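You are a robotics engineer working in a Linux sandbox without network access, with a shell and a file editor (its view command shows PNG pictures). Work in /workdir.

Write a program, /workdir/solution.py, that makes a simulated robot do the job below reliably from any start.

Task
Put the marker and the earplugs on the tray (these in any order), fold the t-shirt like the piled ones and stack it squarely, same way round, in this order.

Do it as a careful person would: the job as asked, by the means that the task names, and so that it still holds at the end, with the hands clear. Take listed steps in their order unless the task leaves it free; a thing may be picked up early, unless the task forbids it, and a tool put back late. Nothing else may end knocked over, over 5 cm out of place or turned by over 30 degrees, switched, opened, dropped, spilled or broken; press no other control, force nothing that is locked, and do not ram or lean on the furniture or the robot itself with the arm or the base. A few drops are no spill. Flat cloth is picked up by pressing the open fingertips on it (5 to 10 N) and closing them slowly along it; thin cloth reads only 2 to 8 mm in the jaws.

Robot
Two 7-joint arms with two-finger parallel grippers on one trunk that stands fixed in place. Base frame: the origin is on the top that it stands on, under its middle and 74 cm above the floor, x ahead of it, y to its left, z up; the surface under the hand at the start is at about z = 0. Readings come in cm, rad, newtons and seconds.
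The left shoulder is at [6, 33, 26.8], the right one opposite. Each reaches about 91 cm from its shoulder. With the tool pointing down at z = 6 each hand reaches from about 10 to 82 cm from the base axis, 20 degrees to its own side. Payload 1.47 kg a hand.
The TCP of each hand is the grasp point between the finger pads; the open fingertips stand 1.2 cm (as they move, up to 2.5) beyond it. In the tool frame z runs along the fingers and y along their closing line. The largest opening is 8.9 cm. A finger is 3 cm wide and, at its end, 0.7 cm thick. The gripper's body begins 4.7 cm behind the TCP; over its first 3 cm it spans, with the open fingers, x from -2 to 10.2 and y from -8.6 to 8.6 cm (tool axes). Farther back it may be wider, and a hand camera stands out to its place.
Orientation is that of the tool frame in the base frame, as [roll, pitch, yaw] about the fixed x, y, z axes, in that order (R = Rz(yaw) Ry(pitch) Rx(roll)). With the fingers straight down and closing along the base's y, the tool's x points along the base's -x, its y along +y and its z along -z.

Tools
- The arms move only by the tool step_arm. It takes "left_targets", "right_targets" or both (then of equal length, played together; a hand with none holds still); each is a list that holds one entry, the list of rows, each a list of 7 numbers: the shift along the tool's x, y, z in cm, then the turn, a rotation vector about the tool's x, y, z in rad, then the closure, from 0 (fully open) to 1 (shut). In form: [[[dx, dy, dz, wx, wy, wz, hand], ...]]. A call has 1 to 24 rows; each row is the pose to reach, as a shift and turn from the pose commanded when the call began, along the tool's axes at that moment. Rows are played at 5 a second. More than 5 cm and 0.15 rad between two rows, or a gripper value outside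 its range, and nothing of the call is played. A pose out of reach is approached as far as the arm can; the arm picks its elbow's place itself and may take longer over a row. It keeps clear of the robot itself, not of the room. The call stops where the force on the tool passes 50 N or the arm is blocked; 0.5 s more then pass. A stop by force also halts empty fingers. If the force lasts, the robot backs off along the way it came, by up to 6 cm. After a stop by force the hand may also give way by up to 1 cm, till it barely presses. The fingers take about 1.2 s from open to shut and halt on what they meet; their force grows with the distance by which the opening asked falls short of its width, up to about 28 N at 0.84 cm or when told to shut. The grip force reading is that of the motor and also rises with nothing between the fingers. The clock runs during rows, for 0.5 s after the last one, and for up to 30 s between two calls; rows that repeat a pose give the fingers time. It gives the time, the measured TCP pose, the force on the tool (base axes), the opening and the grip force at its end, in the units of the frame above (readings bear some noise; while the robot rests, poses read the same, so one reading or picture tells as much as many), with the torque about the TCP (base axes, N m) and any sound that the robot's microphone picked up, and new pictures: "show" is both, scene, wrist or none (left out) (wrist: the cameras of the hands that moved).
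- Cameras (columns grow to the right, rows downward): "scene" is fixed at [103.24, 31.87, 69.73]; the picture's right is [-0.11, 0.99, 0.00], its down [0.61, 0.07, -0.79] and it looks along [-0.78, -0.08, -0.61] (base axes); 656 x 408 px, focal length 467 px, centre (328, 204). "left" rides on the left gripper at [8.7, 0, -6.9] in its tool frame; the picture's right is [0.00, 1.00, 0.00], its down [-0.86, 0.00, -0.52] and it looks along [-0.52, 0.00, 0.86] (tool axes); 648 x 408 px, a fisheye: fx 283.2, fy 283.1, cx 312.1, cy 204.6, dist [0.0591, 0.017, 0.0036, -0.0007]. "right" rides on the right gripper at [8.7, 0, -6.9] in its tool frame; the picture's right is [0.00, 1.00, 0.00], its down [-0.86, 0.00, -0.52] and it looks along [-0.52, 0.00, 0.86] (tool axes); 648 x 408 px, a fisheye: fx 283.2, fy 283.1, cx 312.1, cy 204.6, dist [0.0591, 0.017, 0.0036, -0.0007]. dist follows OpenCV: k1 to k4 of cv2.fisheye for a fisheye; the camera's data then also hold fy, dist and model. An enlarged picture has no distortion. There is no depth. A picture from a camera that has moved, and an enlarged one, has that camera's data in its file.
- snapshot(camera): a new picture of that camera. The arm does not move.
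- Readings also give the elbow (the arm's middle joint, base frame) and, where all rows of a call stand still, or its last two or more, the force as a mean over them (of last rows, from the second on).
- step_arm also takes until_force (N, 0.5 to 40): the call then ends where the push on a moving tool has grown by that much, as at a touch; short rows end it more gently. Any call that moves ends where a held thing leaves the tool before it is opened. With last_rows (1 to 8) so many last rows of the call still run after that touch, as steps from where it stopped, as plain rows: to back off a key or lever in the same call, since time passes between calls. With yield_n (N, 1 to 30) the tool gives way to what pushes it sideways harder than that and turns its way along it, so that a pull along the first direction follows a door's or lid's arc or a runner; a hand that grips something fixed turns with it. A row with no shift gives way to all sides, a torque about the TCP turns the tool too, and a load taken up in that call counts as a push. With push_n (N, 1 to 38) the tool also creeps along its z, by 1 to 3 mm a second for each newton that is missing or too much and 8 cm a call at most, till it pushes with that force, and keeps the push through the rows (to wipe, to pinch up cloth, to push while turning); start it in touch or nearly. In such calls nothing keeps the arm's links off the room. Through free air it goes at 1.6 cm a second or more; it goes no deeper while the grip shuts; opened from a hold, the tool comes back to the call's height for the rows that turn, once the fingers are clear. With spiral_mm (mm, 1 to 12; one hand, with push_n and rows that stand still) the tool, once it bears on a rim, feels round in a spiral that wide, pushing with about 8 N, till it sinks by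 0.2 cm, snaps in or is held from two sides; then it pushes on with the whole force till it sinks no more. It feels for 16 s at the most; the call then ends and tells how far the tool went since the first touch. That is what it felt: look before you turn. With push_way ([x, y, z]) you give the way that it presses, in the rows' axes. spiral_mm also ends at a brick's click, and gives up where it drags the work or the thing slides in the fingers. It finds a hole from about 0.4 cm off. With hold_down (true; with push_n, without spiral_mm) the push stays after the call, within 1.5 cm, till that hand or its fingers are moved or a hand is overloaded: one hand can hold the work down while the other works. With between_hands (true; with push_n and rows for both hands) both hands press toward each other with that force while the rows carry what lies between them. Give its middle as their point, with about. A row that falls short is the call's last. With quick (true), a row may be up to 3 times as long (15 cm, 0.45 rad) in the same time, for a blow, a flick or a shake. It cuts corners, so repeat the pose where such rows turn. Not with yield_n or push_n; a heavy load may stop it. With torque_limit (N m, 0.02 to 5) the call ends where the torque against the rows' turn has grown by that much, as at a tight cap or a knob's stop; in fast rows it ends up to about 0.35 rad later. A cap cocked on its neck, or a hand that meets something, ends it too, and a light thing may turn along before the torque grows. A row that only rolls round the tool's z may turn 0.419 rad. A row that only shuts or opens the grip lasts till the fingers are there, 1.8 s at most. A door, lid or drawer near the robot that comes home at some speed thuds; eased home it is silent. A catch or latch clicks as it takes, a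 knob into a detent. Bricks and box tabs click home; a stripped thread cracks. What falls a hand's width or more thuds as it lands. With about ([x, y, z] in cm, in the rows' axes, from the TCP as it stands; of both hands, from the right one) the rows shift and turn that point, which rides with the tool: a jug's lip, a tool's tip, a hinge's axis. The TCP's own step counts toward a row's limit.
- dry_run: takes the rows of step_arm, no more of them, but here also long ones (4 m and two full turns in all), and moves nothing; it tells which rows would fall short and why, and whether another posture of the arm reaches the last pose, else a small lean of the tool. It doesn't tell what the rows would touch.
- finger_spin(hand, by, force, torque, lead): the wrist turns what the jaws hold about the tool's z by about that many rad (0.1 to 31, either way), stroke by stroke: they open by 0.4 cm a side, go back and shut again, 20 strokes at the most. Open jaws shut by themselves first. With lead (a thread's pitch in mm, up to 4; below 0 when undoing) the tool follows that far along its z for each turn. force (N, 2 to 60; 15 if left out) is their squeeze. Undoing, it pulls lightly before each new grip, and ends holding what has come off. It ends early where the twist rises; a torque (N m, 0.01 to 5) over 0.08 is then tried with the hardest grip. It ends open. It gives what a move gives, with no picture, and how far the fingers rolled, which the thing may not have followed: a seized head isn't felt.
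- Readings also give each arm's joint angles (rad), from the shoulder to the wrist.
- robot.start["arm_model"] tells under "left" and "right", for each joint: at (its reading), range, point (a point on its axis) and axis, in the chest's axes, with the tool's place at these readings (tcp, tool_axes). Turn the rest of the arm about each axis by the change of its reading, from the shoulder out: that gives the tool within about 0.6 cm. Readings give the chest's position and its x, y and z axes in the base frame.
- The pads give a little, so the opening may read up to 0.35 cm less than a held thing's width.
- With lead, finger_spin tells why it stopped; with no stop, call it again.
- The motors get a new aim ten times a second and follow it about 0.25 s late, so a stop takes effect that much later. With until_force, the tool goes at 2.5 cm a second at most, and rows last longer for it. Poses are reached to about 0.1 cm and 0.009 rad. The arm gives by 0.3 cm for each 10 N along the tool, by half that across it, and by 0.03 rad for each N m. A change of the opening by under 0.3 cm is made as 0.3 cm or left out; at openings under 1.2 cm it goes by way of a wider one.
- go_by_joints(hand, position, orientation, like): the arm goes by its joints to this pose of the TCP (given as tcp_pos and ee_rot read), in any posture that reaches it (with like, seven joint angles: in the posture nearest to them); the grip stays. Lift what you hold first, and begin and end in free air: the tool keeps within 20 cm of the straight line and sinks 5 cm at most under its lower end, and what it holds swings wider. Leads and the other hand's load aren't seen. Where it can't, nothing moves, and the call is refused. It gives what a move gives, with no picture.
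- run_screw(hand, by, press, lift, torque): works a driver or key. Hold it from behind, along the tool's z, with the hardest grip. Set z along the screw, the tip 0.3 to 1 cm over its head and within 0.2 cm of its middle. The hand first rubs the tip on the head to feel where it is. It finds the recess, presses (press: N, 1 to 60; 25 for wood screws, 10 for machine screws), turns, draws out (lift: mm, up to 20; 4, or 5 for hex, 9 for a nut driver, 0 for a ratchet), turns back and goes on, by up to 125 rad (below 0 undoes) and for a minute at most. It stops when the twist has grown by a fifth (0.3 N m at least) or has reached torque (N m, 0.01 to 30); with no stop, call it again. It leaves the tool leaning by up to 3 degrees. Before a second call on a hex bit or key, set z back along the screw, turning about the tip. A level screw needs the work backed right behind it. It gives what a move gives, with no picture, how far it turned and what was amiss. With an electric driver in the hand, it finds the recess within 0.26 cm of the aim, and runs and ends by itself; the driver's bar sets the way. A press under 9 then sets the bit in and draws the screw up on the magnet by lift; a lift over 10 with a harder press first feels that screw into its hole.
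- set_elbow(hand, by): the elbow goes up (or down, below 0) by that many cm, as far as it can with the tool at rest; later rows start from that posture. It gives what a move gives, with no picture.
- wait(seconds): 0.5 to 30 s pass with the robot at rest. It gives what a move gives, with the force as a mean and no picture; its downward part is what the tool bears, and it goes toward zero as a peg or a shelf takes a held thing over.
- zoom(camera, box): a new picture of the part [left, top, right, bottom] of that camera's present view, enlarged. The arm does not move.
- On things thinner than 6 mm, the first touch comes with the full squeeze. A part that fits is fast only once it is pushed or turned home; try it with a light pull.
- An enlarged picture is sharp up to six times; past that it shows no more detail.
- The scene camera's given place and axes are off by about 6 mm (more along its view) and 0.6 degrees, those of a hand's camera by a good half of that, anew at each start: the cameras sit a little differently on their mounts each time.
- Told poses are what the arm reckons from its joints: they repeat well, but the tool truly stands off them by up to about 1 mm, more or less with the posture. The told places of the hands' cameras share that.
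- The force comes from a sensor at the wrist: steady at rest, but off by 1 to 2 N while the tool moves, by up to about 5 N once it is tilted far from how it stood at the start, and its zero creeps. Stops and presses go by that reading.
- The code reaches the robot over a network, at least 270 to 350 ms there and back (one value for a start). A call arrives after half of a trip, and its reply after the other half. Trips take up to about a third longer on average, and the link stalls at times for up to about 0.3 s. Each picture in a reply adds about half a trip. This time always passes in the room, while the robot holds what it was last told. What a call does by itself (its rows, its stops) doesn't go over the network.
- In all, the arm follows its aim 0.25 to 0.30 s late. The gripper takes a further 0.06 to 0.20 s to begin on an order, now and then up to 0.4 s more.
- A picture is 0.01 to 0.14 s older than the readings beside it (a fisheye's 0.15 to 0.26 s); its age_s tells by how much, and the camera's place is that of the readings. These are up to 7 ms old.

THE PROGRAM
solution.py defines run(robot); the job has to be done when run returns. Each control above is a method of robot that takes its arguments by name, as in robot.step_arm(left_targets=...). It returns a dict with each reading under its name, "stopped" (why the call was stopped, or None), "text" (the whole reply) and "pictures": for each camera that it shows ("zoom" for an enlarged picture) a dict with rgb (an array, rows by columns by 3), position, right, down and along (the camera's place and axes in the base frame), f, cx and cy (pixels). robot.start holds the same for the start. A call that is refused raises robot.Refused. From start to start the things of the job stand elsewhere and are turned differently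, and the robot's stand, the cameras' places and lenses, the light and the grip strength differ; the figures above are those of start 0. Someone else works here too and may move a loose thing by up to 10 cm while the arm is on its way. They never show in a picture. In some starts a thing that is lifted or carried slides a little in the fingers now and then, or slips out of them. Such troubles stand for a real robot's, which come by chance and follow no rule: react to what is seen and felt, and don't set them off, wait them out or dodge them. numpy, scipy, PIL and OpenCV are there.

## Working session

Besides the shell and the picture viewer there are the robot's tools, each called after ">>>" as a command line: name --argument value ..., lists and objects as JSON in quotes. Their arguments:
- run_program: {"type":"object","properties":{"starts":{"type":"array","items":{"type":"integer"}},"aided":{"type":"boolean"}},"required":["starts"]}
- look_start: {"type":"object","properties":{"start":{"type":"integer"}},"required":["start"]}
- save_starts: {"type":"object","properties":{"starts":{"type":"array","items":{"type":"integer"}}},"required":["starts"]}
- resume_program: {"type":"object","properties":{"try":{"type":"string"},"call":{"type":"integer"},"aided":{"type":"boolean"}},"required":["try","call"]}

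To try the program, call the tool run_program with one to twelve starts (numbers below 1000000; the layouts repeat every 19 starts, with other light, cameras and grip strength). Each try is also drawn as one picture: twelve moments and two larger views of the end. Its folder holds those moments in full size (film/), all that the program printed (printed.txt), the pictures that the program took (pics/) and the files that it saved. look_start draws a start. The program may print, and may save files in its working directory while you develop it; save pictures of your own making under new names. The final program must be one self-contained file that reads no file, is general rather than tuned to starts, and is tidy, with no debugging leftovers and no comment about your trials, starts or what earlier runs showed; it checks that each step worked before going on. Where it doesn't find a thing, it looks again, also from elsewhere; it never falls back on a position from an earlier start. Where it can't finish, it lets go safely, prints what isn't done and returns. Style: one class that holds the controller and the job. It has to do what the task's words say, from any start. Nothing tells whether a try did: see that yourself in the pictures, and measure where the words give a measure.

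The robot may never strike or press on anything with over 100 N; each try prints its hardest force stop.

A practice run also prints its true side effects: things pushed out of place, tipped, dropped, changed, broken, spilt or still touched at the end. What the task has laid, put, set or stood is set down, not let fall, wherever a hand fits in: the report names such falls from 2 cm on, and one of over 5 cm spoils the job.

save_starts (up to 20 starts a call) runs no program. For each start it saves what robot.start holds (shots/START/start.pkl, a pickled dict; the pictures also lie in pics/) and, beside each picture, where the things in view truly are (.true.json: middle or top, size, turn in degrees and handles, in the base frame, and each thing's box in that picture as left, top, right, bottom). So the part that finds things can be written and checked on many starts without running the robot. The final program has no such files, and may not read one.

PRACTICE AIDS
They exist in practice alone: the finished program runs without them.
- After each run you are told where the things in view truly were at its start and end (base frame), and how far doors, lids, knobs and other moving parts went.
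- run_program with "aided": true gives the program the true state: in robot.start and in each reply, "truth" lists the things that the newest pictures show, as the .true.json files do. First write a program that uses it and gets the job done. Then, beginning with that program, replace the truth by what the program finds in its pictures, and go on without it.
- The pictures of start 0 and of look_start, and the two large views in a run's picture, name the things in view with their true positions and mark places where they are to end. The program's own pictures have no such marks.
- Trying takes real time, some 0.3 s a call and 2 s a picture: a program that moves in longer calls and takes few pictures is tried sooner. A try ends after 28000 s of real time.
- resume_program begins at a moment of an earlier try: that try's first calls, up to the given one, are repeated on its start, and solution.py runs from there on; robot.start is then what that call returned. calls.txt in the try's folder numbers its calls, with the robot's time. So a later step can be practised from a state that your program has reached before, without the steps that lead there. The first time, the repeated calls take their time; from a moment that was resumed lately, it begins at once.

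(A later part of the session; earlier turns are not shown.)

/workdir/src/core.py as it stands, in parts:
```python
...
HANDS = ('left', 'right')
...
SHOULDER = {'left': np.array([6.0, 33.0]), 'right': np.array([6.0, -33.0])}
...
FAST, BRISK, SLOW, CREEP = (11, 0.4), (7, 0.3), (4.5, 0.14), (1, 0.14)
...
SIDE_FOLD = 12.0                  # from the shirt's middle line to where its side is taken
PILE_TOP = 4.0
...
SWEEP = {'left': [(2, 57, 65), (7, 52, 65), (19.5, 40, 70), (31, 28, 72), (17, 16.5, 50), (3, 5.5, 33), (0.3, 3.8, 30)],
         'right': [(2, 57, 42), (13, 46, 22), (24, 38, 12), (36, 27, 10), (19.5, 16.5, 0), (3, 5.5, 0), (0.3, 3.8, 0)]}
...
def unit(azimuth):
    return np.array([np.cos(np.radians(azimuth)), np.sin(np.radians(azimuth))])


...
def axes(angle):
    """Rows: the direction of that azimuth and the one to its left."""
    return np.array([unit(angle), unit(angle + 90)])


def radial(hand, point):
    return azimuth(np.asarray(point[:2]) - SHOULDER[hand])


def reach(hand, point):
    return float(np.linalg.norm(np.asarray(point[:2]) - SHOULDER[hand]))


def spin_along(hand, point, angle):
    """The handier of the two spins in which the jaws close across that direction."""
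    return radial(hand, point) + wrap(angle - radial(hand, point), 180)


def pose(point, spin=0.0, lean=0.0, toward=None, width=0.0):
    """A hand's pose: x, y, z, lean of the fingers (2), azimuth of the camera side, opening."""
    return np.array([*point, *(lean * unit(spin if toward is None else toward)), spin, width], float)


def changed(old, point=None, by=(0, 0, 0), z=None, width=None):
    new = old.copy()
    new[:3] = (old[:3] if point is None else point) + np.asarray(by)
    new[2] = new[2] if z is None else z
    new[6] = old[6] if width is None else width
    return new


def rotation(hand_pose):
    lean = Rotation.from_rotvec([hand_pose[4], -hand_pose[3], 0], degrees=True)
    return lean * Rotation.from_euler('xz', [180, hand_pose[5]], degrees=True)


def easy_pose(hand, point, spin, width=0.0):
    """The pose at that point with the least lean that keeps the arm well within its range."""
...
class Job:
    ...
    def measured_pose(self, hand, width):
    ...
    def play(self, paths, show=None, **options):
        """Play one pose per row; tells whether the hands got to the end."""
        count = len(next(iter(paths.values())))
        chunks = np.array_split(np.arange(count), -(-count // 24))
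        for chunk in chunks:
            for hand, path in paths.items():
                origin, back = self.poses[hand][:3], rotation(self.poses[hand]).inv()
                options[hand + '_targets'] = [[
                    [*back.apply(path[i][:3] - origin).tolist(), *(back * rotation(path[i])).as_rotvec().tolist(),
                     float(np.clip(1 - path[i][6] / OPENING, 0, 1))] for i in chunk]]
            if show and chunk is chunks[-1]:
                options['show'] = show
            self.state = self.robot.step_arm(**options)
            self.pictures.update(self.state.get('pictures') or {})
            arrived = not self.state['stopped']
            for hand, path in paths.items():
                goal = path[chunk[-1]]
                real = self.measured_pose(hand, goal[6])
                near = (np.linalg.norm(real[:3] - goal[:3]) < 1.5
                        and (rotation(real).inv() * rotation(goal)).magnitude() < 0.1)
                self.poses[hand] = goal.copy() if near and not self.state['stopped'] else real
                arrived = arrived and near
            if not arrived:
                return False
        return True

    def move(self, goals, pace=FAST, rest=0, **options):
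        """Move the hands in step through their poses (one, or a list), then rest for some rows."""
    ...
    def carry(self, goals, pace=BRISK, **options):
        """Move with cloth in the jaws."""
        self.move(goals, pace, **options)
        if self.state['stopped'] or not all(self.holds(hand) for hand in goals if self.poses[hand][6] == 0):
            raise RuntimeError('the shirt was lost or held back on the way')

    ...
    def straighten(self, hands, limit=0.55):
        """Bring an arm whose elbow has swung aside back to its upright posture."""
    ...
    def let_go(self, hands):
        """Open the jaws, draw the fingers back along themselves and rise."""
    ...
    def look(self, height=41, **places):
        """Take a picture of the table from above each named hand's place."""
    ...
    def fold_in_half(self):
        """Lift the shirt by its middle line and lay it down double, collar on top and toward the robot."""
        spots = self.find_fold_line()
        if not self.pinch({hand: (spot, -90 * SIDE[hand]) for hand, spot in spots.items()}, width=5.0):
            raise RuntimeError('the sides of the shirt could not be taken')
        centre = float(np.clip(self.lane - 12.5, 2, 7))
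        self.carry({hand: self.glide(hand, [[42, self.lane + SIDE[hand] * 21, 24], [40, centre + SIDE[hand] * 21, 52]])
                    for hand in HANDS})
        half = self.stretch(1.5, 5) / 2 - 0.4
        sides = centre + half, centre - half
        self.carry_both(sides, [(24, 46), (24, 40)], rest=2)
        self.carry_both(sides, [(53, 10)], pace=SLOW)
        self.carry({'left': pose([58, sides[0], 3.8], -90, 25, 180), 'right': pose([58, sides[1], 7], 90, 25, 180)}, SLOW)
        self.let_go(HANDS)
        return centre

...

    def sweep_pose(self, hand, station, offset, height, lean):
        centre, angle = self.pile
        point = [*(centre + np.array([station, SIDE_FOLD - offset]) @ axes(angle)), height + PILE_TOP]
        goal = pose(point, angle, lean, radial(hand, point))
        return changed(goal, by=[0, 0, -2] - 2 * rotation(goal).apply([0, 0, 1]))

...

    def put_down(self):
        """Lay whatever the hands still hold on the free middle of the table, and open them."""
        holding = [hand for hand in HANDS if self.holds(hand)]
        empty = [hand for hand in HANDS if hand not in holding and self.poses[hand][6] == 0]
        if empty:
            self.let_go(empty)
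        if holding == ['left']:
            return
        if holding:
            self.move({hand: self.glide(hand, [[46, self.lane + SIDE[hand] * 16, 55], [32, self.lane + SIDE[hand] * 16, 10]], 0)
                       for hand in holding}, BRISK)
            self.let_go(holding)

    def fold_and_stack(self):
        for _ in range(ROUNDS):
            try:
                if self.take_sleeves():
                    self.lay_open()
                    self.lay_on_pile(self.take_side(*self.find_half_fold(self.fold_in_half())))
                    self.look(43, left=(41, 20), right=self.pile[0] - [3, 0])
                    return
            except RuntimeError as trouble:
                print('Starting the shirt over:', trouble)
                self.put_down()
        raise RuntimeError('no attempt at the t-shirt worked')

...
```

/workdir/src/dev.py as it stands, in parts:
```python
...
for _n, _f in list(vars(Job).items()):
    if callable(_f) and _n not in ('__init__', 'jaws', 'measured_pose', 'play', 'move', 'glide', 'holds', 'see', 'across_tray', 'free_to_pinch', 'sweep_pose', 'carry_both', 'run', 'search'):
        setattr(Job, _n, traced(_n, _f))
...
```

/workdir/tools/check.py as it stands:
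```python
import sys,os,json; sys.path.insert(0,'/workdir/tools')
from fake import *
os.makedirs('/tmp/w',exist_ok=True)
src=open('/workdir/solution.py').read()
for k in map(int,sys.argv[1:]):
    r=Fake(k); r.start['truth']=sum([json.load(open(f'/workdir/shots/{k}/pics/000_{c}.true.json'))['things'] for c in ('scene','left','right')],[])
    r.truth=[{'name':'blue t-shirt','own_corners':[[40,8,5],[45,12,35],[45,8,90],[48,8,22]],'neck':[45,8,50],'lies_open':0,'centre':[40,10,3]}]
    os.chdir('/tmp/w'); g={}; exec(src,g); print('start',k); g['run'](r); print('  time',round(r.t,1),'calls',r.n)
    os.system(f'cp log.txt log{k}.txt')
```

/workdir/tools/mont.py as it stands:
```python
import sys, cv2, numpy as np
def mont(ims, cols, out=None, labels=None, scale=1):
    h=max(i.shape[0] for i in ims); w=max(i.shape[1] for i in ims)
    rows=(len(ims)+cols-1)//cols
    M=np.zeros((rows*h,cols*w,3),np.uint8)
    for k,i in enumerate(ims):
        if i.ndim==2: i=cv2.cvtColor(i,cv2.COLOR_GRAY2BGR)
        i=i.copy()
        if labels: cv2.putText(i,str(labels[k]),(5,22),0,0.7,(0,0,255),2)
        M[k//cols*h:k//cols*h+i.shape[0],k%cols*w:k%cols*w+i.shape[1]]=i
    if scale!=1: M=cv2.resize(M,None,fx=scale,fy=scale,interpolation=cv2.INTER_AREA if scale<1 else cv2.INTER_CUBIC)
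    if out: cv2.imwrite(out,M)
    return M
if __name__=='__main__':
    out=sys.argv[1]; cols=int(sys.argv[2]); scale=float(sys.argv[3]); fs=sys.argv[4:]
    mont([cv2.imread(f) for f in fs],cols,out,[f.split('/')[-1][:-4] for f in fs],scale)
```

```bash
cd /workdir && sed -n 305,490p src/core.py
```

```text
                continue

    def pinch(self, spots, width=4.0, rows=4, clear=15):
        """Press each hand's open fingertips on the cloth at its (point, spin) and close them along it."""
        above = {hand: pose([*point, clear], spin, width=width) for hand, (point, spin) in spots.items()}
        on_pile = {hand: within(point, *self.pile, np.add(PILE_SIZE, 3)) for hand, (point, _) in spots.items()}
        self.move(above)
        self.straighten(spots, 0.35)
        self.move({hand: changed(start, z=TOUCH + 1.4 + PILE_TOP * on_pile[hand]) for hand, start in above.items()})
        widths = [width] * 7 + list(np.linspace(width, 0, rows + 1)[1:])
        self.play({hand: [changed(self.poses[hand], by=(0, 0, finger_length(w) - finger_length(width)), width=w)
                          for w in widths] for hand in spots}, push_n=8)
        for hand in spots:
            self.poses[hand] = self.measured_pose(hand, 0.0)
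        return all(self.holds(hand) for hand in spots)

    def pinch_tip(self, hand, tip, inward, clear=15):
        point = tip + 2.8 * inward
        if self.pinch({hand: (point, spin_along(hand, point, azimuth(inward)))}, clear=clear):
            return True
        self.let_go([hand])
        return False

    def let_go(self, hands):
        """Open the jaws, draw the fingers back along themselves and rise."""
        self.move({hand: changed(self.poses[hand], by=(0, 0, 0.1), width=4.0) for hand in hands}, SLOW, rest=3)
        ways = {}
        for hand in hands:
            now = self.poses[hand]
            back = now[:3] - 5 * rotation(now).apply([0, 0, 1])
            outward = unit(radial(hand, back)) * np.clip(34 - reach(hand, back), 0, 12)
            ways[hand] = [changed(now, back), easy_pose(hand, back + [*outward, 7], now[5], now[6])]
        self.move(ways, BRISK)

    def stretch(self, force, most):
        """Draw the hands apart until the cloth between them is taut; gives their distance."""
        apart = unit(azimuth(self.poses['left'][:2] - self.poses['right'][:2]))
        self.move({hand: changed(self.poses[hand], by=(*(SIDE[hand] * most * apart), 0)) for hand in HANDS},
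                  CREEP, until_force=force)
        if not all(self.holds(hand) for hand in HANDS):
            raise RuntimeError('the shirt slipped out when drawn taut')
        return float(np.linalg.norm(self.poses['left'][:3] - self.poses['right'][:3]))

    def carry_both(self, sides, path, **options):
        """Carry the cloth with both hands along a path of (x, z), each at its own y."""
        self.carry({hand: self.glide(hand, [(x, y, z) for x, z in path]) for hand, y in zip(HANDS, sides)}, **options)

    # ------------------------------------------------------------------ vision

    def look(self, height=41, **places):
        """Take a picture of the table from above each named hand's place."""
        goals = {}
        for hand, place in places.items():
            point = SHOULDER[hand] + unit(radial(hand, place)) * np.clip(reach(hand, place), 31, 58)
            goals[hand] = pose([*point, height], 0, 10, width=min(self.poses[hand][6], 4))
        self.move(goals, rest=2, show='wrist')
        self.straighten(places)

    def see(self, hand, points):
        """What the hand's latest picture shows at these points, as a mask for each kind of thing."""
        picture = self.pictures[hand]
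        columns, rows = project(picture, points)
        found = cv2.remap(tints(picture), columns, rows, cv2.INTER_LINEAR, borderValue=(np.nan,) * 3)
        below = rows - picture['cy'] - 18
        fingers = np.abs(columns - picture['cx']) < 28 + 10 * self.poses[hand][6] + 0.75 * below
        found[(below > 0) & fingers | (below > 130)] = np.nan
        seen = np.isfinite(found[..., 0])
        if hand not in self.table_tint:
            self.table_tint[hand] = np.median(found[seen & within(points[..., :2], (35, 10), 0, (46, 124))], axis=0)
        blue, green, light = np.moveaxis(found - self.table_tint[hand], -1, 0)
        return {'seen': seen,
                'cloth': (blue > 0.3) & (green > 0.17) & (green < blue + 0.05),
                'print': (green > 0.17) & (blue < green - 0.4) & (light > -0.6),
                'tray': (green < -0.36) & (blue < -0.6),
                'marker': (green > -0.33) & (green < 0.05) & (blue < -0.6),
                'earplugs': (green > 0.12) & (blue < green - 0.08) & (blue > -0.45),
                'dark': (light < -1.1) & (blue > -0.5)}

    def search(self, hand, finder, places, name):
        """Look from one place after another until the finder finds its thing."""
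        for place in places:
            self.look(**{hand: place})
            found = finder(hand)
            if found is not None:
                return found
        raise RuntimeError(f'the {name} was not found')

    def find_tray(self, hand):
        for part in blobs(self.see(hand, level(2.8))['tray'], 50, join=3):
            centre, angle, length, width = rectangle(MAP[part])
            if 15 < length < 20 and 9.5 < width < 13.5:
                return centre, angle
        return None

    def find_earplugs(self, hand):
        masks = self.see(hand, level(1.2))
        cloth = ndimage.binary_fill_holes(ndimage.binary_opening(masks['cloth'], iterations=3))
        for part in blobs(masks['earplugs'] & ~ndimage.binary_dilation(cloth, iterations=4), 2, join=1.6):
            centre, angle, length, width = rectangle(MAP[part])
            if 3.5 < length < 7 and 2 < width < 5.5:
                return centre, angle
        return None

    def find_marker(self, hand):
        masks = self.see(hand, level(0.9))
        for part in blobs(ndimage.binary_opening(masks['marker'], iterations=2), 6):
            centre, angle, length, width = rectangle(MAP[part])
            if 6.5 < length < 10.5 and width < 3:
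                ends = [sign * unit(angle) for sign in (1, -1)]
                cap = max(ends, key=lambda end: masks['dark'][within(MAP, centre + 6.3 * end, angle, (3, 1.2))].sum())
                return centre + 2 * cap, angle
        return None

    def find_pile(self, hand):
        """Middle of the pile's top shirt, told by its print, and the azimuth from its collar to its fold."""
        masks = self.see(hand, level(PILE_TOP))
        solid = ndimage.binary_opening(ndimage.binary_fill_holes(masks['cloth'] | masks['print']), iterations=2)
        for part in blobs(solid, 650):
            centre, angle, length, width = rectangle(MAP[part])
            letters = MAP[part & masks['print']]
            filled = part[within(MAP, centre, angle, (length, width)) & masks['seen']].mean()
            if filled > 0.88 and 31 < length < 40 and len(letters) * CELL ** 2 > 20:
                return middle(letters, angle) - 1.4 * unit(angle), angle
        return None

    def find_shirt(self, hands):
        """Masks of the loose shirt and of its print: what all these hands' cameras agree on, less the pile."""
        views = [self.see(hand, level(0.5)) for hand in hands]
        letters = np.any([view['print'] for view in views], axis=0) & ~within(MAP, *self.tray, (21, 15))
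        shirt = np.any([view['seen'] for view in views], axis=0) & ~within(MAP, *self.pile, np.add(PILE_SIZE, 3))
        for view in views:
            shirt &= ndimage.binary_fill_holes(view['cloth'] | view['print']) | ~view['seen']
        parts = blobs(ndimage.binary_opening(shirt, iterations=2), 40)
        if not parts:
            raise RuntimeError('the t-shirt was not found')
        return parts[0], parts[0] & letters

    # ------------------------------------------------------------------ the marker and the earplugs

    def put_on_tray(self, name, finder, taken_side=0):
        """Put a thing on the tray, beside what lies at `taken_side` across it; gives its own side."""
        for _ in range(6):
            centre, angle = self.search('left', finder, LOOKOUTS, name)
            self.tray = self.find_tray('left') or self.tray
            half = (THINGS[name]['length'] / 2 - 1) * unit(angle)
            if within(np.array([centre + half, centre - half]), *self.tray, (16.5, 10.5)).all():
                return 1 if (centre - self.tray[0]) @ self.across_tray() > 0 else -1
            if self.pick(name, finder, centre, angle):
                self.set_on_tray(name, -taken_side or -1)
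        raise RuntimeError(f'the {name} could not be put on the tray')

    def across_tray(self):
        return unit(90 + wrap(self.tray[1], 180))

    def pick(self, name, finder, centre, angle):
        width = THINGS[name]['width']
        for _ in range(4):
            self.move({'left': pose([*centre, 16], spin_along('left', centre, angle), width=width + 2.8)},
                      rest=2, show='wrist')
            found = finder('left')
            if found is None:
                return False
            moved = np.linalg.norm(found[0] - centre) > 2 or abs(wrap(found[1] - angle, 180)) > 15
            centre, angle = found
            if not moved:
                break
        spin = self.poses['left'][5] + wrap(angle - self.poses['left'][5], 180)
        grasp = pose([*centre, 6], spin, width=width + 2.8)
        self.move({'left': grasp}, BRISK)
        self.move({'left': changed(grasp, z=TOUCH + 0.4)}, CREEP, until_force=6)
        self.move({'left': changed(self.poses['left'], width=0.0)}, SLOW)
        if width - 0.5 < self.jaws('left') < width + 1.5:
            return True
        self.open_and_rise(width + 2.8)
        return False

    def open_and_rise(self, width):
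        self.move({'left': changed(self.poses['left'], width=width)}, SLOW)
        self.move({'left': changed(self.poses['left'], z=18)}, BRISK)

    def set_on_tray(self, name, side):
        """Carry the held thing low to the tray, and lower it until it bears."""
        for _ in range(3):
            now = self.poses['left']
            spot = self.tray[0] + side * THINGS[name]['across'] * self.across_tray()
            above = pose([*spot, 7.3], spin_along('left', spot, self.tray[1]))
```

```bash
cd /workdir && cat tools/show.py tools/final.py tools/geo.py; cat src/real_kin.py; ls runs/011_start3; cat runs/011_start3/log.txt | tail -60
```

```text
"""show.py out cols scale spec... ; spec = run/startdir:name:cam (o prefix: ortho)"""
import sys,glob,pickle; sys.path.insert(0,'/workdir/tools')
from mont import *; from geo import *
out,cols,scale=sys.argv[1],int(sys.argv[2]),float(sys.argv[3]); ims=[];L=[]
for sp in sys.argv[4:]:
    run,ks,names,cams=sp.split(':')
    for k in ks.split(','):
        for name in names.split(','):
            for f in sorted(glob.glob(f'/workdir/runs/{run}_start{k}/*{name}.pkl')):
                d=pickle.load(open(f,'rb'))
                for c in cams.split(','):
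                    p=d['pictures'].get(c.lstrip('o'))
                    if p is None: continue
                    ims.append(grid(ortho(p,0.5,5,73,-50,58,6)[:,:,::-1],5,-50,6) if c[0]=='o' else p['rgb'][:,:,::-1]); L.append(f'{k} {f.split("/")[-1][:-4]}')
mont(ims,cols,'/workdir/view/'+out+'.png',L,scale)
import sys,glob,pickle; sys.path.insert(0,'/workdir/tools')
from mont import *; from geo import *
ims=[];L=[]
for d in sys.argv[1:]:
    for f in sorted(glob.glob(f'/workdir/runs/{d}/*end.pkl'))[-1:]:
        D=pickle.load(open(f,'rb'))
        im=grid(ortho(D['pictures']['right'],5,10,64,-60,-6,12)[:,:,::-1],10,-60,12)
        for t in D['truth'] or []:
            if 'folded' in t['name'] and t['centre'][2]>2:
                c=np.array(t['centre'][:2]); a=np.radians(t['yaw']); u=np.array([np.cos(a),np.sin(a)]); v=np.array([u[1],-u[0]]); print(t)
                P=np.array([c+i*13.5*u+j*v for i,j in ((1,18.3),(-1,18.3),(-1,-15.7),(1,-15.7))])
                cv2.polylines(im,[((P-[10,-60])[:,::-1]*12).astype(np.int32)],True,(0,0,255),1)
        ims.append(im); L.append(d)
        s=D['pictures']['scene']; uv=project(s,[38,-32,4]).astype(int); im=cv2.copyMakeBorder(s['rgb'][:,:,::-1],200,200,200,200,0)[uv[1]+92:uv[1]+308,uv[0]+92:uv[0]+308]
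        ims.append(cv2.resize(im,None,fx=3,fy=3,interpolation=cv2.INTER_CUBIC)); L.append('')
mont(ims,min(4,len(ims)),'/workdir/view/a.png',L,1 if len(ims)<3 else 0.72)
import numpy as np, cv2
def project(p, P):
    d=np.asarray(P,float)-np.asarray(p['position'])
    x=d@np.asarray(p['right']); y=d@np.asarray(p['down']); z=d@np.asarray(p['along'])
    if p.get('model')=='fisheye':
        r=np.hypot(x,y)+1e-9; th=np.arctan2(r,z); k=p['dist']; t2=th*th
        td=th*(1+t2*(k[0]+t2*(k[1]+t2*(k[2]+t2*k[3]))))
        u=p['cx']+p['f']*td*x/r; v=p['cy']+p['fy']*td*y/r
        bad=th>1.25
    else:
        bad=z<1e-3; z=np.where(bad,1,z)
        u=p['cx']+p['f']*x/z; v=p['cy']+p['f']*y/z
    return np.stack([np.where(bad,-1e4,u),np.where(bad,-1e4,v)],-1)
def ortho(p,z=0,x0=-20,x1=75,y0=-65,y1=90,s=5):
    X,Y=np.meshgrid(np.arange(x0,x1,1/s),np.arange(y0,y1,1/s),indexing='ij')
    uv=project(p,np.stack([X,Y,np.full_like(X,z)],-1)).astype(np.float32)
    return cv2.remap(np.ascontiguousarray(p['rgb']),uv[...,0],uv[...,1],cv2.INTER_LINEAR)
def grid(im,x0=-20,y0=-65,s=5,step=10):
    im=np.ascontiguousarray(im); h,w=im.shape[:2]; o=im.copy()
    for x in range(int(np.ceil(x0/step))*step,int(x0+h/s),step):
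        cv2.line(o,(0,int((x-x0)*s)),(w,int((x-x0)*s)),(0,255,255),1); cv2.putText(im,str(x),(0,int((x-x0)*s)),0,0.4,(0,0,255))
    for y in range(int(np.ceil(y0/step))*step,int(y0+w/s),step):
        cv2.line(o,(int((y-y0)*s),0),(int((y-y0)*s),h),(0,255,255),1); cv2.putText(im,str(y),(int((y-y0)*s),10),0,0.4,(0,0,255))
    return cv2.addWeighted(im,0.75,o,0.25,0)

class Dry(Job):
    def pinch_tip(s, hand, tip, inward, clear=15):
        note('P1', tip.round(1), inward.round(2)); print('P1', tip.round(1), inward.round(2)); return True
    def fold_and_stack(s):
        s.take_any_tip()
        s.holds = lambda h: True
        # probe beyond the pile's collar
        c, a = s.pile
        if which(s.robot) in (0, 7):
            for st in (-18.2, -12):
                q = pose([*(c + st * unit(a)), 10], a + 90, width=0.0)
                s.move({'right': q}); s.move({'right': changed(q, z=3)}, CREEP, until_force=3); print('probe', st, s.state['right_tcp_pos']); s.move({'right': q})
        y = float(np.clip(s.lane - 12.5, 2, 7)) + 12
        s.move({'left': pose([30, y, 24], width=0.0), 'right': pose([55, y, 24], 0, 20, width=0.0)}); s.straighten(HANDS, 0.35)
        lift = {}
        for hand, lean, x in (('left', 60, 32), ('right', 50, 57)):
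            p = [x, y - 14, 59]; lift[hand] = pose(p, 0, lean, radial(hand, p))
        s.move(lift, BRISK)
        st = {'left': -10.3, 'right': 15.3}
        for i in range(7):
            g = {h: s.sweep_pose(h, st[h], *SWEEP[h][i]) for h in HANDS}; t = s.state['t']
            s.move(g, SLOW, **({'show': 'scene'} if i in (3, 6) else {}))
            err = [round(float(np.linalg.norm(np.array(s.state[h + '_tcp_pos']) - g[h][:3])), 1) for h in HANDS]
            note('sweep', i, err, round(s.state['t'] - t, 1), [s.state[h + '_elbow'] for h in HANDS], np.round(s.state['left_joint angles'], 2).tolist())
        s.let_go(HANDS); s.look(43, left=(41, 20), right=s.pile[0] - [3, 0])
def run(robot):
    Spy.SCENES = False; make(robot, Dry).run()
001_survey.look.pkl
002_put_on_tray.look.pkl
003_put_on_tray.pick.pkl
007_put_on_tray.set_on_tray.pkl
012_put_on_tray.look.pkl
013_put_on_tray.look.pkl
014_put_on_tray.pick.pkl
018_put_on_tray.set_on_tray.pkl
019_set_on_tray.look.pkl
020_put_on_tray.set_on_tray.pkl
021_set_on_tray.look.pkl
022_put_on_tray.set_on_tray.pkl
023_set_on_tray.look.pkl
028_put_on_tray.look.pkl
029_take_any_tip.look.pkl
030_take_any_tip.look.pkl
040_.pkl
043_.pkl
046_look.pkl
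calls.txt
film
film.png
log.txt
pics
printed.txt
solution.py
          HS [[39.6, 11.8, 0.9], [29.3, 8.3, 0.1], [38.7, 21.2, 0.8], [37.7, 4.0, 0.1]] N [19.5, 14.0, 0.4]
#19 t=39.0/59 set_on_tray.look  |L 40.8 29.9 41.0 w1.68 F 0.1 -0.4 -0.6 |R 36.6 -27.7 41.0 w4.0 F -0.1 0.1 -0.2 
          HS [[39.6, 11.8, 0.9], [29.3, 8.3, 0.1], [38.7, 21.2, 0.8], [37.7, 4.0, 0.1]] N [19.5, 14.0, 0.4]
    = find_tray ([51.38, 50.1], 53.81)
#20 t=43.2/65 put_on_tray.set_on_tray  |L 49.5 51.4 7.3 w1.68 F -0.2 -0.5 -0.7 |R 36.6 -27.7 41.0 w4.0 F -0.1 0.1 -0.2 
          HS [[39.6, 11.8, 0.9], [29.3, 8.3, 0.1], [38.7, 21.2, 0.8], [37.7, 4.0, 0.1]] N [19.5, 14.0, 0.4]
#21 t=45.4/69 set_on_tray.look  |L 40.9 30.0 40.9 w1.68 F -0.6 -0.1 -0.8 |R 36.6 -27.7 41.0 w4.0 F -0.4 0.1 -0.2 
          HS [[39.6, 11.8, 0.9], [29.3, 8.3, 0.1], [38.7, 21.2, 0.8], [37.7, 4.0, 0.1]] N [19.5, 14.0, 0.4]
    = find_tray ([51.36, 50.13], 53.88)
#22 t=49.7/76 put_on_tray.set_on_tray  |L 49.5 51.5 7.3 w1.68 F -0.2 -0.2 -0.6 |R 36.6 -27.7 41.0 w4.0 F -0.3 0.1 -0.3 
          HS [[39.6, 11.8, 0.9], [29.3, 8.3, 0.1], [38.7, 21.2, 0.8], [37.7, 4.0, 0.1]] N [19.5, 14.0, 0.4]
#23 t=51.9/80 set_on_tray.look  |L 40.8 29.9 41.0 w1.68 F -0.5 -0.4 -0.8 |R 36.6 -27.7 41.0 w4.0 F -0.2 0.1 -0.1 
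          HS [[39.6, 11.8, 0.9], [29.3, 8.3, 0.1], [38.7, 21.2, 0.8], [37.7, 4.0, 0.1]] N [19.5, 14.0, 0.4]
    = find_tray ([51.39, 50.13], 53.90)
#24 t=55.1/84 put_on_tray.set_on_tray  |L 49.4 51.4 4.9 w1.68 F -0.1 0.0 -0.8 |R 36.6 -27.7 41.0 w4.0 F -0.3 0.0 -0.2 
#25 t=57.0/87 put_on_tray.set_on_tray  |L 49.4 51.4 3.2 w1.68 F 0.0 -0.5 0.1 |R 36.6 -27.7 41.0 w4.0 F -0.2 0.1 -0.2 stopped in row 3 (left hand): the force on the tool changed by as much as was as
#26 t=58.5/89 set_on_tray.open_and_rise  |L 49.4 51.4 3.2 w2.92 F 0.1 -0.5 -0.5 |R 36.6 -27.7 41.0 w4.0 F -0.2 0.0 -0.1 
#27 t=60.0/91 set_on_tray.open_and_rise  |L 49.4 51.5 17.9 w2.92 F -0.1 -0.2 -1.3 |R 36.6 -27.7 41.0 w4.0 F -0.2 0.0 -0.2 
#28 t=61.8/94 put_on_tray.look  |L 41.0 30.1 41.0 w2.92 F -0.4 -0.3 -0.7 |R 36.6 -27.7 41.0 w4.0 F -0.2 0.0 0.1 
          HS [[39.6, 11.8, 0.9], [29.3, 8.3, 0.1], [38.7, 21.2, 0.8], [37.7, 4.0, 0.1]] N [19.5, 14.0, 0.4]
    = find_marker ([49.64, 51.94], 54.46)
    = find_tray ([51.3, 50.04], 53.84)
    = put_on_tray 1
#29 t=63.6/98 take_any_tip.look  |L 41.0 25.3 41.0 w2.92 F -0.1 0.0 -0.5 |R 37.9 -6.8 41.0 w4.0 F -0.6 0.0 0.1 
          HS [[39.6, 11.8, 0.9], [29.3, 8.3, 0.1], [38.7, 21.2, 0.8], [37.7, 4.0, 0.1]] N [19.5, 14.0, 0.4]
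    = find_shirt (<12104>, <0>)
#30 t=65.7/103 take_any_tip.look  |L 36.1 25.7 41.0 w2.92 F -0.5 -0.3 -1.0 |R 21.0 -1.2 40.9 w4.0 F -0.2 -0.4 -0.4 
          HS [[39.6, 11.8, 0.9], [29.3, 8.3, 0.1], [38.7, 21.2, 0.8], [37.7, 4.0, 0.1]] N [19.5, 14.0, 0.4]
#31 t=67.9/105 look.straighten go_by_joints |L 36.1 25.7 41.0 w2.92 F -0.5 -0.4 -1.1 |R 21.0 -1.3 41.0 w4.0 F -0.3 0.0 -0.1 
    = find_shirt (<9115>, <0>)
#32 t=69.6/107 take_any_tip  |L 36.1 25.6 41.0 w2.92 F 0.0 -0.4 -0.8 |R 48.0 -30.1 31.9 w4.0 F -0.1 -0.3 -0.1 
    = corner ([37.2, 23.4], [-0.49, -0.87])
    P1 [37.2 23.4] [-0.49 -0.87]
#33 t=72.2/110   |L 30.1 14.1 24.1 w0.0 F 0.1 0.0 -0.5 |R 55.1 13.9 24.1 w0.0 F -0.7 0.4 -0.5 
#34 t=73.5/112 straighten go_by_joints |L 30.1 14.0 24.0 w0.0 F 0.2 -0.2 -0.5 |R 55.1 13.9 24.1 w0.0 F -0.7 0.4 -0.4 
#35 t=75.7/114 straighten go_by_joints |L 30.0 13.9 24.0 w0.0 F 0.1 -0.2 -0.5 |R 55.1 13.9 24.0 w0.0 F -0.1 0.3 -0.1 
#36 t=77.3/116   |L 30.8 9.3 35.6 w0.0 F 0.3 -0.5 -0.1 |R 55.8 9.1 36.4 w0.0 F -0.7 0.1 2.9 stopped in row 4 (left hand): the arm was blocked (upper arm on something outsid
    ELBOW left [-12.99, 31.49, 49.7]
#37 t=80.9/121   |L 27.9 -19.9 59.8 w0.0 F -0.3 -0.2 -1.0 |R 52.3 -27.2 60.0 w0.0 F -1.1 1.2 -0.5 
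    sweep 0 [0.2, 0.7] 3.6 [[-4.69, 29.39, 54.4], [1.6, -38.81, 55.7]] [0.04, -0.48, 0.87, 1.81, 0.86, 0.59, 0.39]
#38 t=83.3/123   |L 26.8 -24.7 54.7 w0.0 F -0.1 -0.3 -1.0 |R 50.2 -37.8 49.5 w0.0 F -0.5 0.5 -0.5 
    sweep 1 [0.2, 0.6] 2.4 [[-2.2, 28.1, 55.0], [2.0, -38.8, 55.71]] [-0.03, -0.37, 1.09, 1.84, 0.84, 0.41, 0.42]
#39 t=85.2/126   |L 24.0 -36.8 42.6 w0.0 F -0.8 0.0 -0.7 |R 48.0 -48.5 41.9 w0.0 F -0.2 0.3 -0.7 
    sweep 2 [0.1, 0.4] 1.9 [[2.29, 18.51, 52.5], [2.5, -39.54, 55.61]] [-1.08, -0.38, 2.39, 1.62, 1.48, 0.07, -0.14]
#40 t=87.9/130   |L 21.9 -46.2 32.5 w0.0 F -0.1 0.0 -0.7 |R 45.2 -60.2 31.1 w0.0 F 0.2 0.3 -0.4 
    TEXT left hand out of reach, approached as far as the arm can: row 4 (row 4: the arm would meet the other arm; short by 2.6 cm and 0.017 rad)
          HS [[39.6, 11.8, 0.9], [29.3, 8.3, 0.1], [38.7, 21.2, 0.8], [37.7, 4.0, 0.1]] N [19.5, 14.0, 0.4]
    sweep 3 [2.7, 0.3] 2.7 [[1.8, 9.2, 44.2], [3.1, -40.31, 55.5]] [-1.26, -0.8, 2.5, 1.24, 1.97, 0.13, -0.4]
#41 t=90.7/134   |L 24.7 -34.8 19.7 w0.0 F -0.1 0.1 -0.7 |R 49.2 -44.7 20.3 w0.0 F 0.0 0.2 -0.1 
    sweep 4 [0.1, 0.3] 2.8 [[1.4, 12.99, 48.38], [9.4, -35.7, 56.2]] [-1.19, -0.61, 2.49, 1.74, 1.6, 0.16, -0.19]
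#42 t=92.6/137   |L 27.9 -21.8 9.1 w0.0 F 0.6 -0.1 -0.9 |R 52.8 -28.7 9.1 w0.0 F 0.0 -0.1 0.1 
    sweep 5 [0.1, 0.7] 1.9 [[1.72, 14.6, 49.81], [16.6, -26.4, 53.81]] [-1.16, -0.54, 2.42, 2.09, 1.44, 0.21, -0.17]
#43 t=94.4/140   |L 28.4 -19.3 7.4 w0.0 F -0.4 0.1 -0.7 |R 53.4 -26.0 7.3 w0.0 F -0.1 -0.1 -0.1 
          HS [[39.6, 11.8, 0.9], [29.3, 8.3, 0.1], [38.7, 21.2, 0.8], [37.7, 4.0, 0.1]] N [19.5, 14.0, 0.4]
    sweep 6 [0.3, 0.6] 1.8 [[2.01, 14.72, 50.0], [17.81, -24.92, 52.9]] [-1.17, -0.54, 2.42, 2.15, 1.4, 0.22, -0.16]
#44 t=97.0/142 let_go  |L 28.5 -19.3 7.5 w4.0 F 0.0 -0.1 -0.7 |R 53.4 -26.0 7.5 w4.0 F 0.1 -0.2 -0.1 
#45 t=99.3/145 let_go  |L 27.6 -16.9 18.8 w4.0 F 0.1 -0.1 -0.6 |R 53.6 -25.8 19.3 w4.0 F -0.3 -0.5 -0.1 
#46 t=101.7/149 look  |L 41.0 20.0 42.7 w4.0 F 0.0 -0.2 -0.7 |R 36.9 -33.6 42.7 w4.0 F 0.0 0.3 -0.4 
    ELBOW right [-3.8, -47.3, 51.02]
          HS [[39.6, 11.8, 0.9], [29.3, 8.3, 0.1], [38.7, 21.2, 0.8], [37.7, 4.0, 0.1]] N [19.5, 14.0, 0.4]
```

```bash
cd /workdir && python3 - <<'EOF'
import re
s=open('src/core.py').read()
old=s[s.index("            arrived = not self.state['stopped']\n"):s.index("            if not arrived:\n")]
new='''            arrived = not self.state['stopped']
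            for hand, path in paths.items():
                goal = path[chunk[-1]]
                real = self.measured_pose(hand, goal[6])
                miss = max(np.linalg.norm(real[:3] - goal[:3]), 15 * (rotation(real).inv() * rotation(goal)).magnitude())
                self.poses[hand] = goal.copy() if miss < 0.4 and not self.state['stopped'] else real
                arrived = arrived and miss < 3
'''
s=s.replace(old,new)
s=s.replace("np.clip(reach(hand, place), 31, 58)","np.clip(reach(hand, place), 34, 58)")
old=s[s.index("    def sweep_pose("):s.index("    def put_down(")]
new='''    def sweep_poses(self, stations, stop):
        """Both hands' poses at one stop of the sweep; they stay as far apart as they took the shirt."""
        centre, angle = self.pile
        holds = {hand: np.array([stations[hand], SIDE_FOLD - SWEEP[hand][stop][0], SWEEP[hand][stop][1]]) for hand in HANDS}
        span = holds['right'] - holds['left']
        holds['right'][0] = holds['left'][0] + np.sqrt(span[0] ** 2 - span[1] ** 2 - span[2] ** 2)
        goals = {}
        for hand, hold in holds.items():
            point = [*(centre + hold[:2] @ axes(angle)), hold[2] + PILE_TOP]
            goal = pose(point, angle, SWEEP[hand][stop][2], radial(hand, point))
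            goals[hand] = changed(goal, by=[0, 0, -2] - 2 * rotation(goal).apply([0, 0, 1]))
        return goals

    def lay_on_pile(self, stations):
        """Hang the shirt by its side line and sweep it over the pile and back, so both sides go under."""
        lift = {}
        for hand, leans in (('left', (0, 35)), ('right', (15, 40))):
            points = self.poses[hand][:3] + [[1, -6, 20], [1, -20, 46]]
            lift[hand] = [pose(point, self.poses[hand][5], lean, radial(hand, point)) for point, lean in zip(points, leans)]
        self.carry(lift)
        stops = [self.sweep_poses(stations, stop) for stop in range(len(SWEEP['left']))]
        self.carry(stops[0], SLOW, rest=4)
        for part in (stops[1:4], stops[4:]):
            self.carry({hand: [stop[hand] for stop in part] for hand in HANDS}, SLOW)
        self.let_go(HANDS)

'''
s=s.replace(old,new)
s=s.replace("""                    self.look(43, left=(41, 20), right=self.pile[0] - [3, 0])""","""                    self.look(43, left=(41, 20), right=self.pile[0] + [2, 0])""")
open('src/core.py','w').write(s)
d=open('src/dev.py').read()
d=d.replace("'sweep_pose'","'sweep_poses'")
open('src/dev.py','w').write(d)
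EOF
cat src/core.py src/dev.py src/kin_test.py > solution.py && python3 tools/check.py 0 3 6 2>&1 | grep -v "^ --" | head -60
```

```text
start 0
lane 16.300000000000708
  !! call 44 {'left wall': (-11.54, 3)}
  !! call 53 {'arms': (-1.12, 3)}
  !! call 54 {'shelf': (-45.37, 4)}
  time 116.4 calls 54
start 3
lane 8.900000000000603
  !! call 6 {'left wall': (-9.53, 3)}
  !! call 45 {'left wall': (-9.99, 2)}
  !! call 51 {'arms': (2.01, 12)}
  !! call 52 {'arms': (2.81, 1)}
  !! call 54 {'arms': (2.72, 3)}
  time 120.6 calls 55
start 6
lane 21.30000000000078
  !! call 45 {'left wall': (-10.37, 3)}
Traceback (most recent call last):
  File "/workdir/tools/check.py", line 8, in <module>
    os.chdir('/tmp/w'); g={}; exec(src,g); print('start',k); g['run'](r); print('  time',round(r.t,1),'calls',r.n)
                                                             ~~~~~~~~^^^
  File "<string>", line 848, in run
  File "<string>", line 804, in inner
  File "<string>", line 676, in take_side
  File "<string>", line 804, in inner
  File "<string>", line 311, in pinch
  File "<string>", line 804, in inner
  File "<string>", line 300, in straighten
  File "<string>", line 780, in call
  File "/workdir/tools/fake.py", line 67, in go_by_joints
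    s.j[hand],e=s.arm[hand].ik(np.array(like),*s.cmd[hand],it=100); s.t+=3; assert e<0.3
                                                                                   ^^^^^
AssertionError
```

```bash
cd /workdir && python3 - <<'EOF'
s=open('src/core.py').read()
s=s.replace("""        self.move(above)
        self.straighten(spots, 0.35)
""","""        self.move({hand: [changed(start, [*clear_of_shoulder(hand, start, 36), clear]), start] for hand, start in above.items()})
        self.straighten(spots, 0.35)
""")
s=s.replace("""def spin_along(hand""",'''def clear_of_shoulder(hand, point, least, most=np.inf):
    """The point's x and y, moved toward or away from the shoulder till its distance is in that range."""
    return SHOULDER[hand] + unit(radial(hand, point)) * np.clip(reach(hand, point), least, most)


def spin_along(hand''')
s=s.replace("""            point = SHOULDER[hand] + unit(radial(hand, place)) * np.clip(reach(hand, place), 34, 58)
            goals[hand] = pose([*point, height], 0, 10, width=min(self.poses[hand][6], 4))""","""            goals[hand] = pose([*clear_of_shoulder(hand, place, 34, 58), height], 0, 10, width=min(self.poses[hand][6], 4))""")
s=s.replace("""            outward = unit(radial(hand, back)) * np.clip(34 - reach(hand, back), 0, 12)
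            ways[hand] = [changed(now, back), easy_pose(hand, back + [*outward, 7], now[5], now[6])]""","""            above = [*clear_of_shoulder(hand, back, 34), back[2] + 7]
            ways[hand] = [changed(now, back), easy_pose(hand, above, now[5], now[6])]""")
s=s.replace("np.clip(self.lane - 12.5, 2, 7)","np.clip(self.lane - 12.5, 2, 5.5)")
open('src/core.py','w').write(s)
EOF
cat src/core.py src/dev.py src/kin_test.py > solution.py && python3 tools/check.py 0 3 6 2>&1 | grep -v "^ --" | head -60; cat src/core.py src/dev.py > solution.py
```

```text
start 0
lane 16.300000000000708
  !! call 44 {'arms': (-0.89, 5)}
  !! call 53 {'arms': (-1.1, 3)}
  !! call 54 {'shelf': (-45.31, 6)}
  time 117.6 calls 54
start 3
lane 8.900000000000603
  !! call 45 {'arms': (0.57, 4)}
  !! call 51 {'arms': (2.01, 12)}
  !! call 52 {'arms': (2.81, 1)}
  !! call 54 {'arms': (2.72, 3)}
  time 121.8 calls 55
start 6
lane 21.30000000000078
  !! call 45 {'arms': (-1.22, 4)}
  !! call 54 {'arms': (-0.45, 3)}
  time 121.0 calls 55
```

```bash
cd /workdir && python3 - <<'EOF'
s=open('src/core.py').read()
s=s.replace("""        self.move({hand: [changed(start, [*clear_of_shoulder(hand, start, 36), clear]), start] for hand, start in above.items()})
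""","""        ways = {}
        for hand, start in above.items():
            halfway = (self.poses[hand] + start) / 2
            ways[hand] = [changed(halfway, [*clear_of_shoulder(hand, halfway, 35), clear + 3]), start]
        self.move(ways)
""")
open('src/core.py','w').write(s)
EOF
cat src/core.py src/dev.py src/kin_test.py > solution.py && python3 tools/check.py 0 3 6 2>&1 | grep -v "^ --" | head -60; cat src/core.py src/dev.py > solution.py
```

```text
start 0
lane 16.300000000000708
  !! call 53 {'arms': (-0.64, 3)}
  time 117.8 calls 54
start 3
lane 8.900000000000603
  !! call 51 {'arms': (1.85, 12)}
  !! call 52 {'arms': (2.65, 1)}
  !! call 54 {'arms': (2.92, 3)}
  time 122.0 calls 55
start 6
lane 21.30000000000078
  !! call 53 {'arms': (-0.26, 3)}
  time 118.0 calls 54
```

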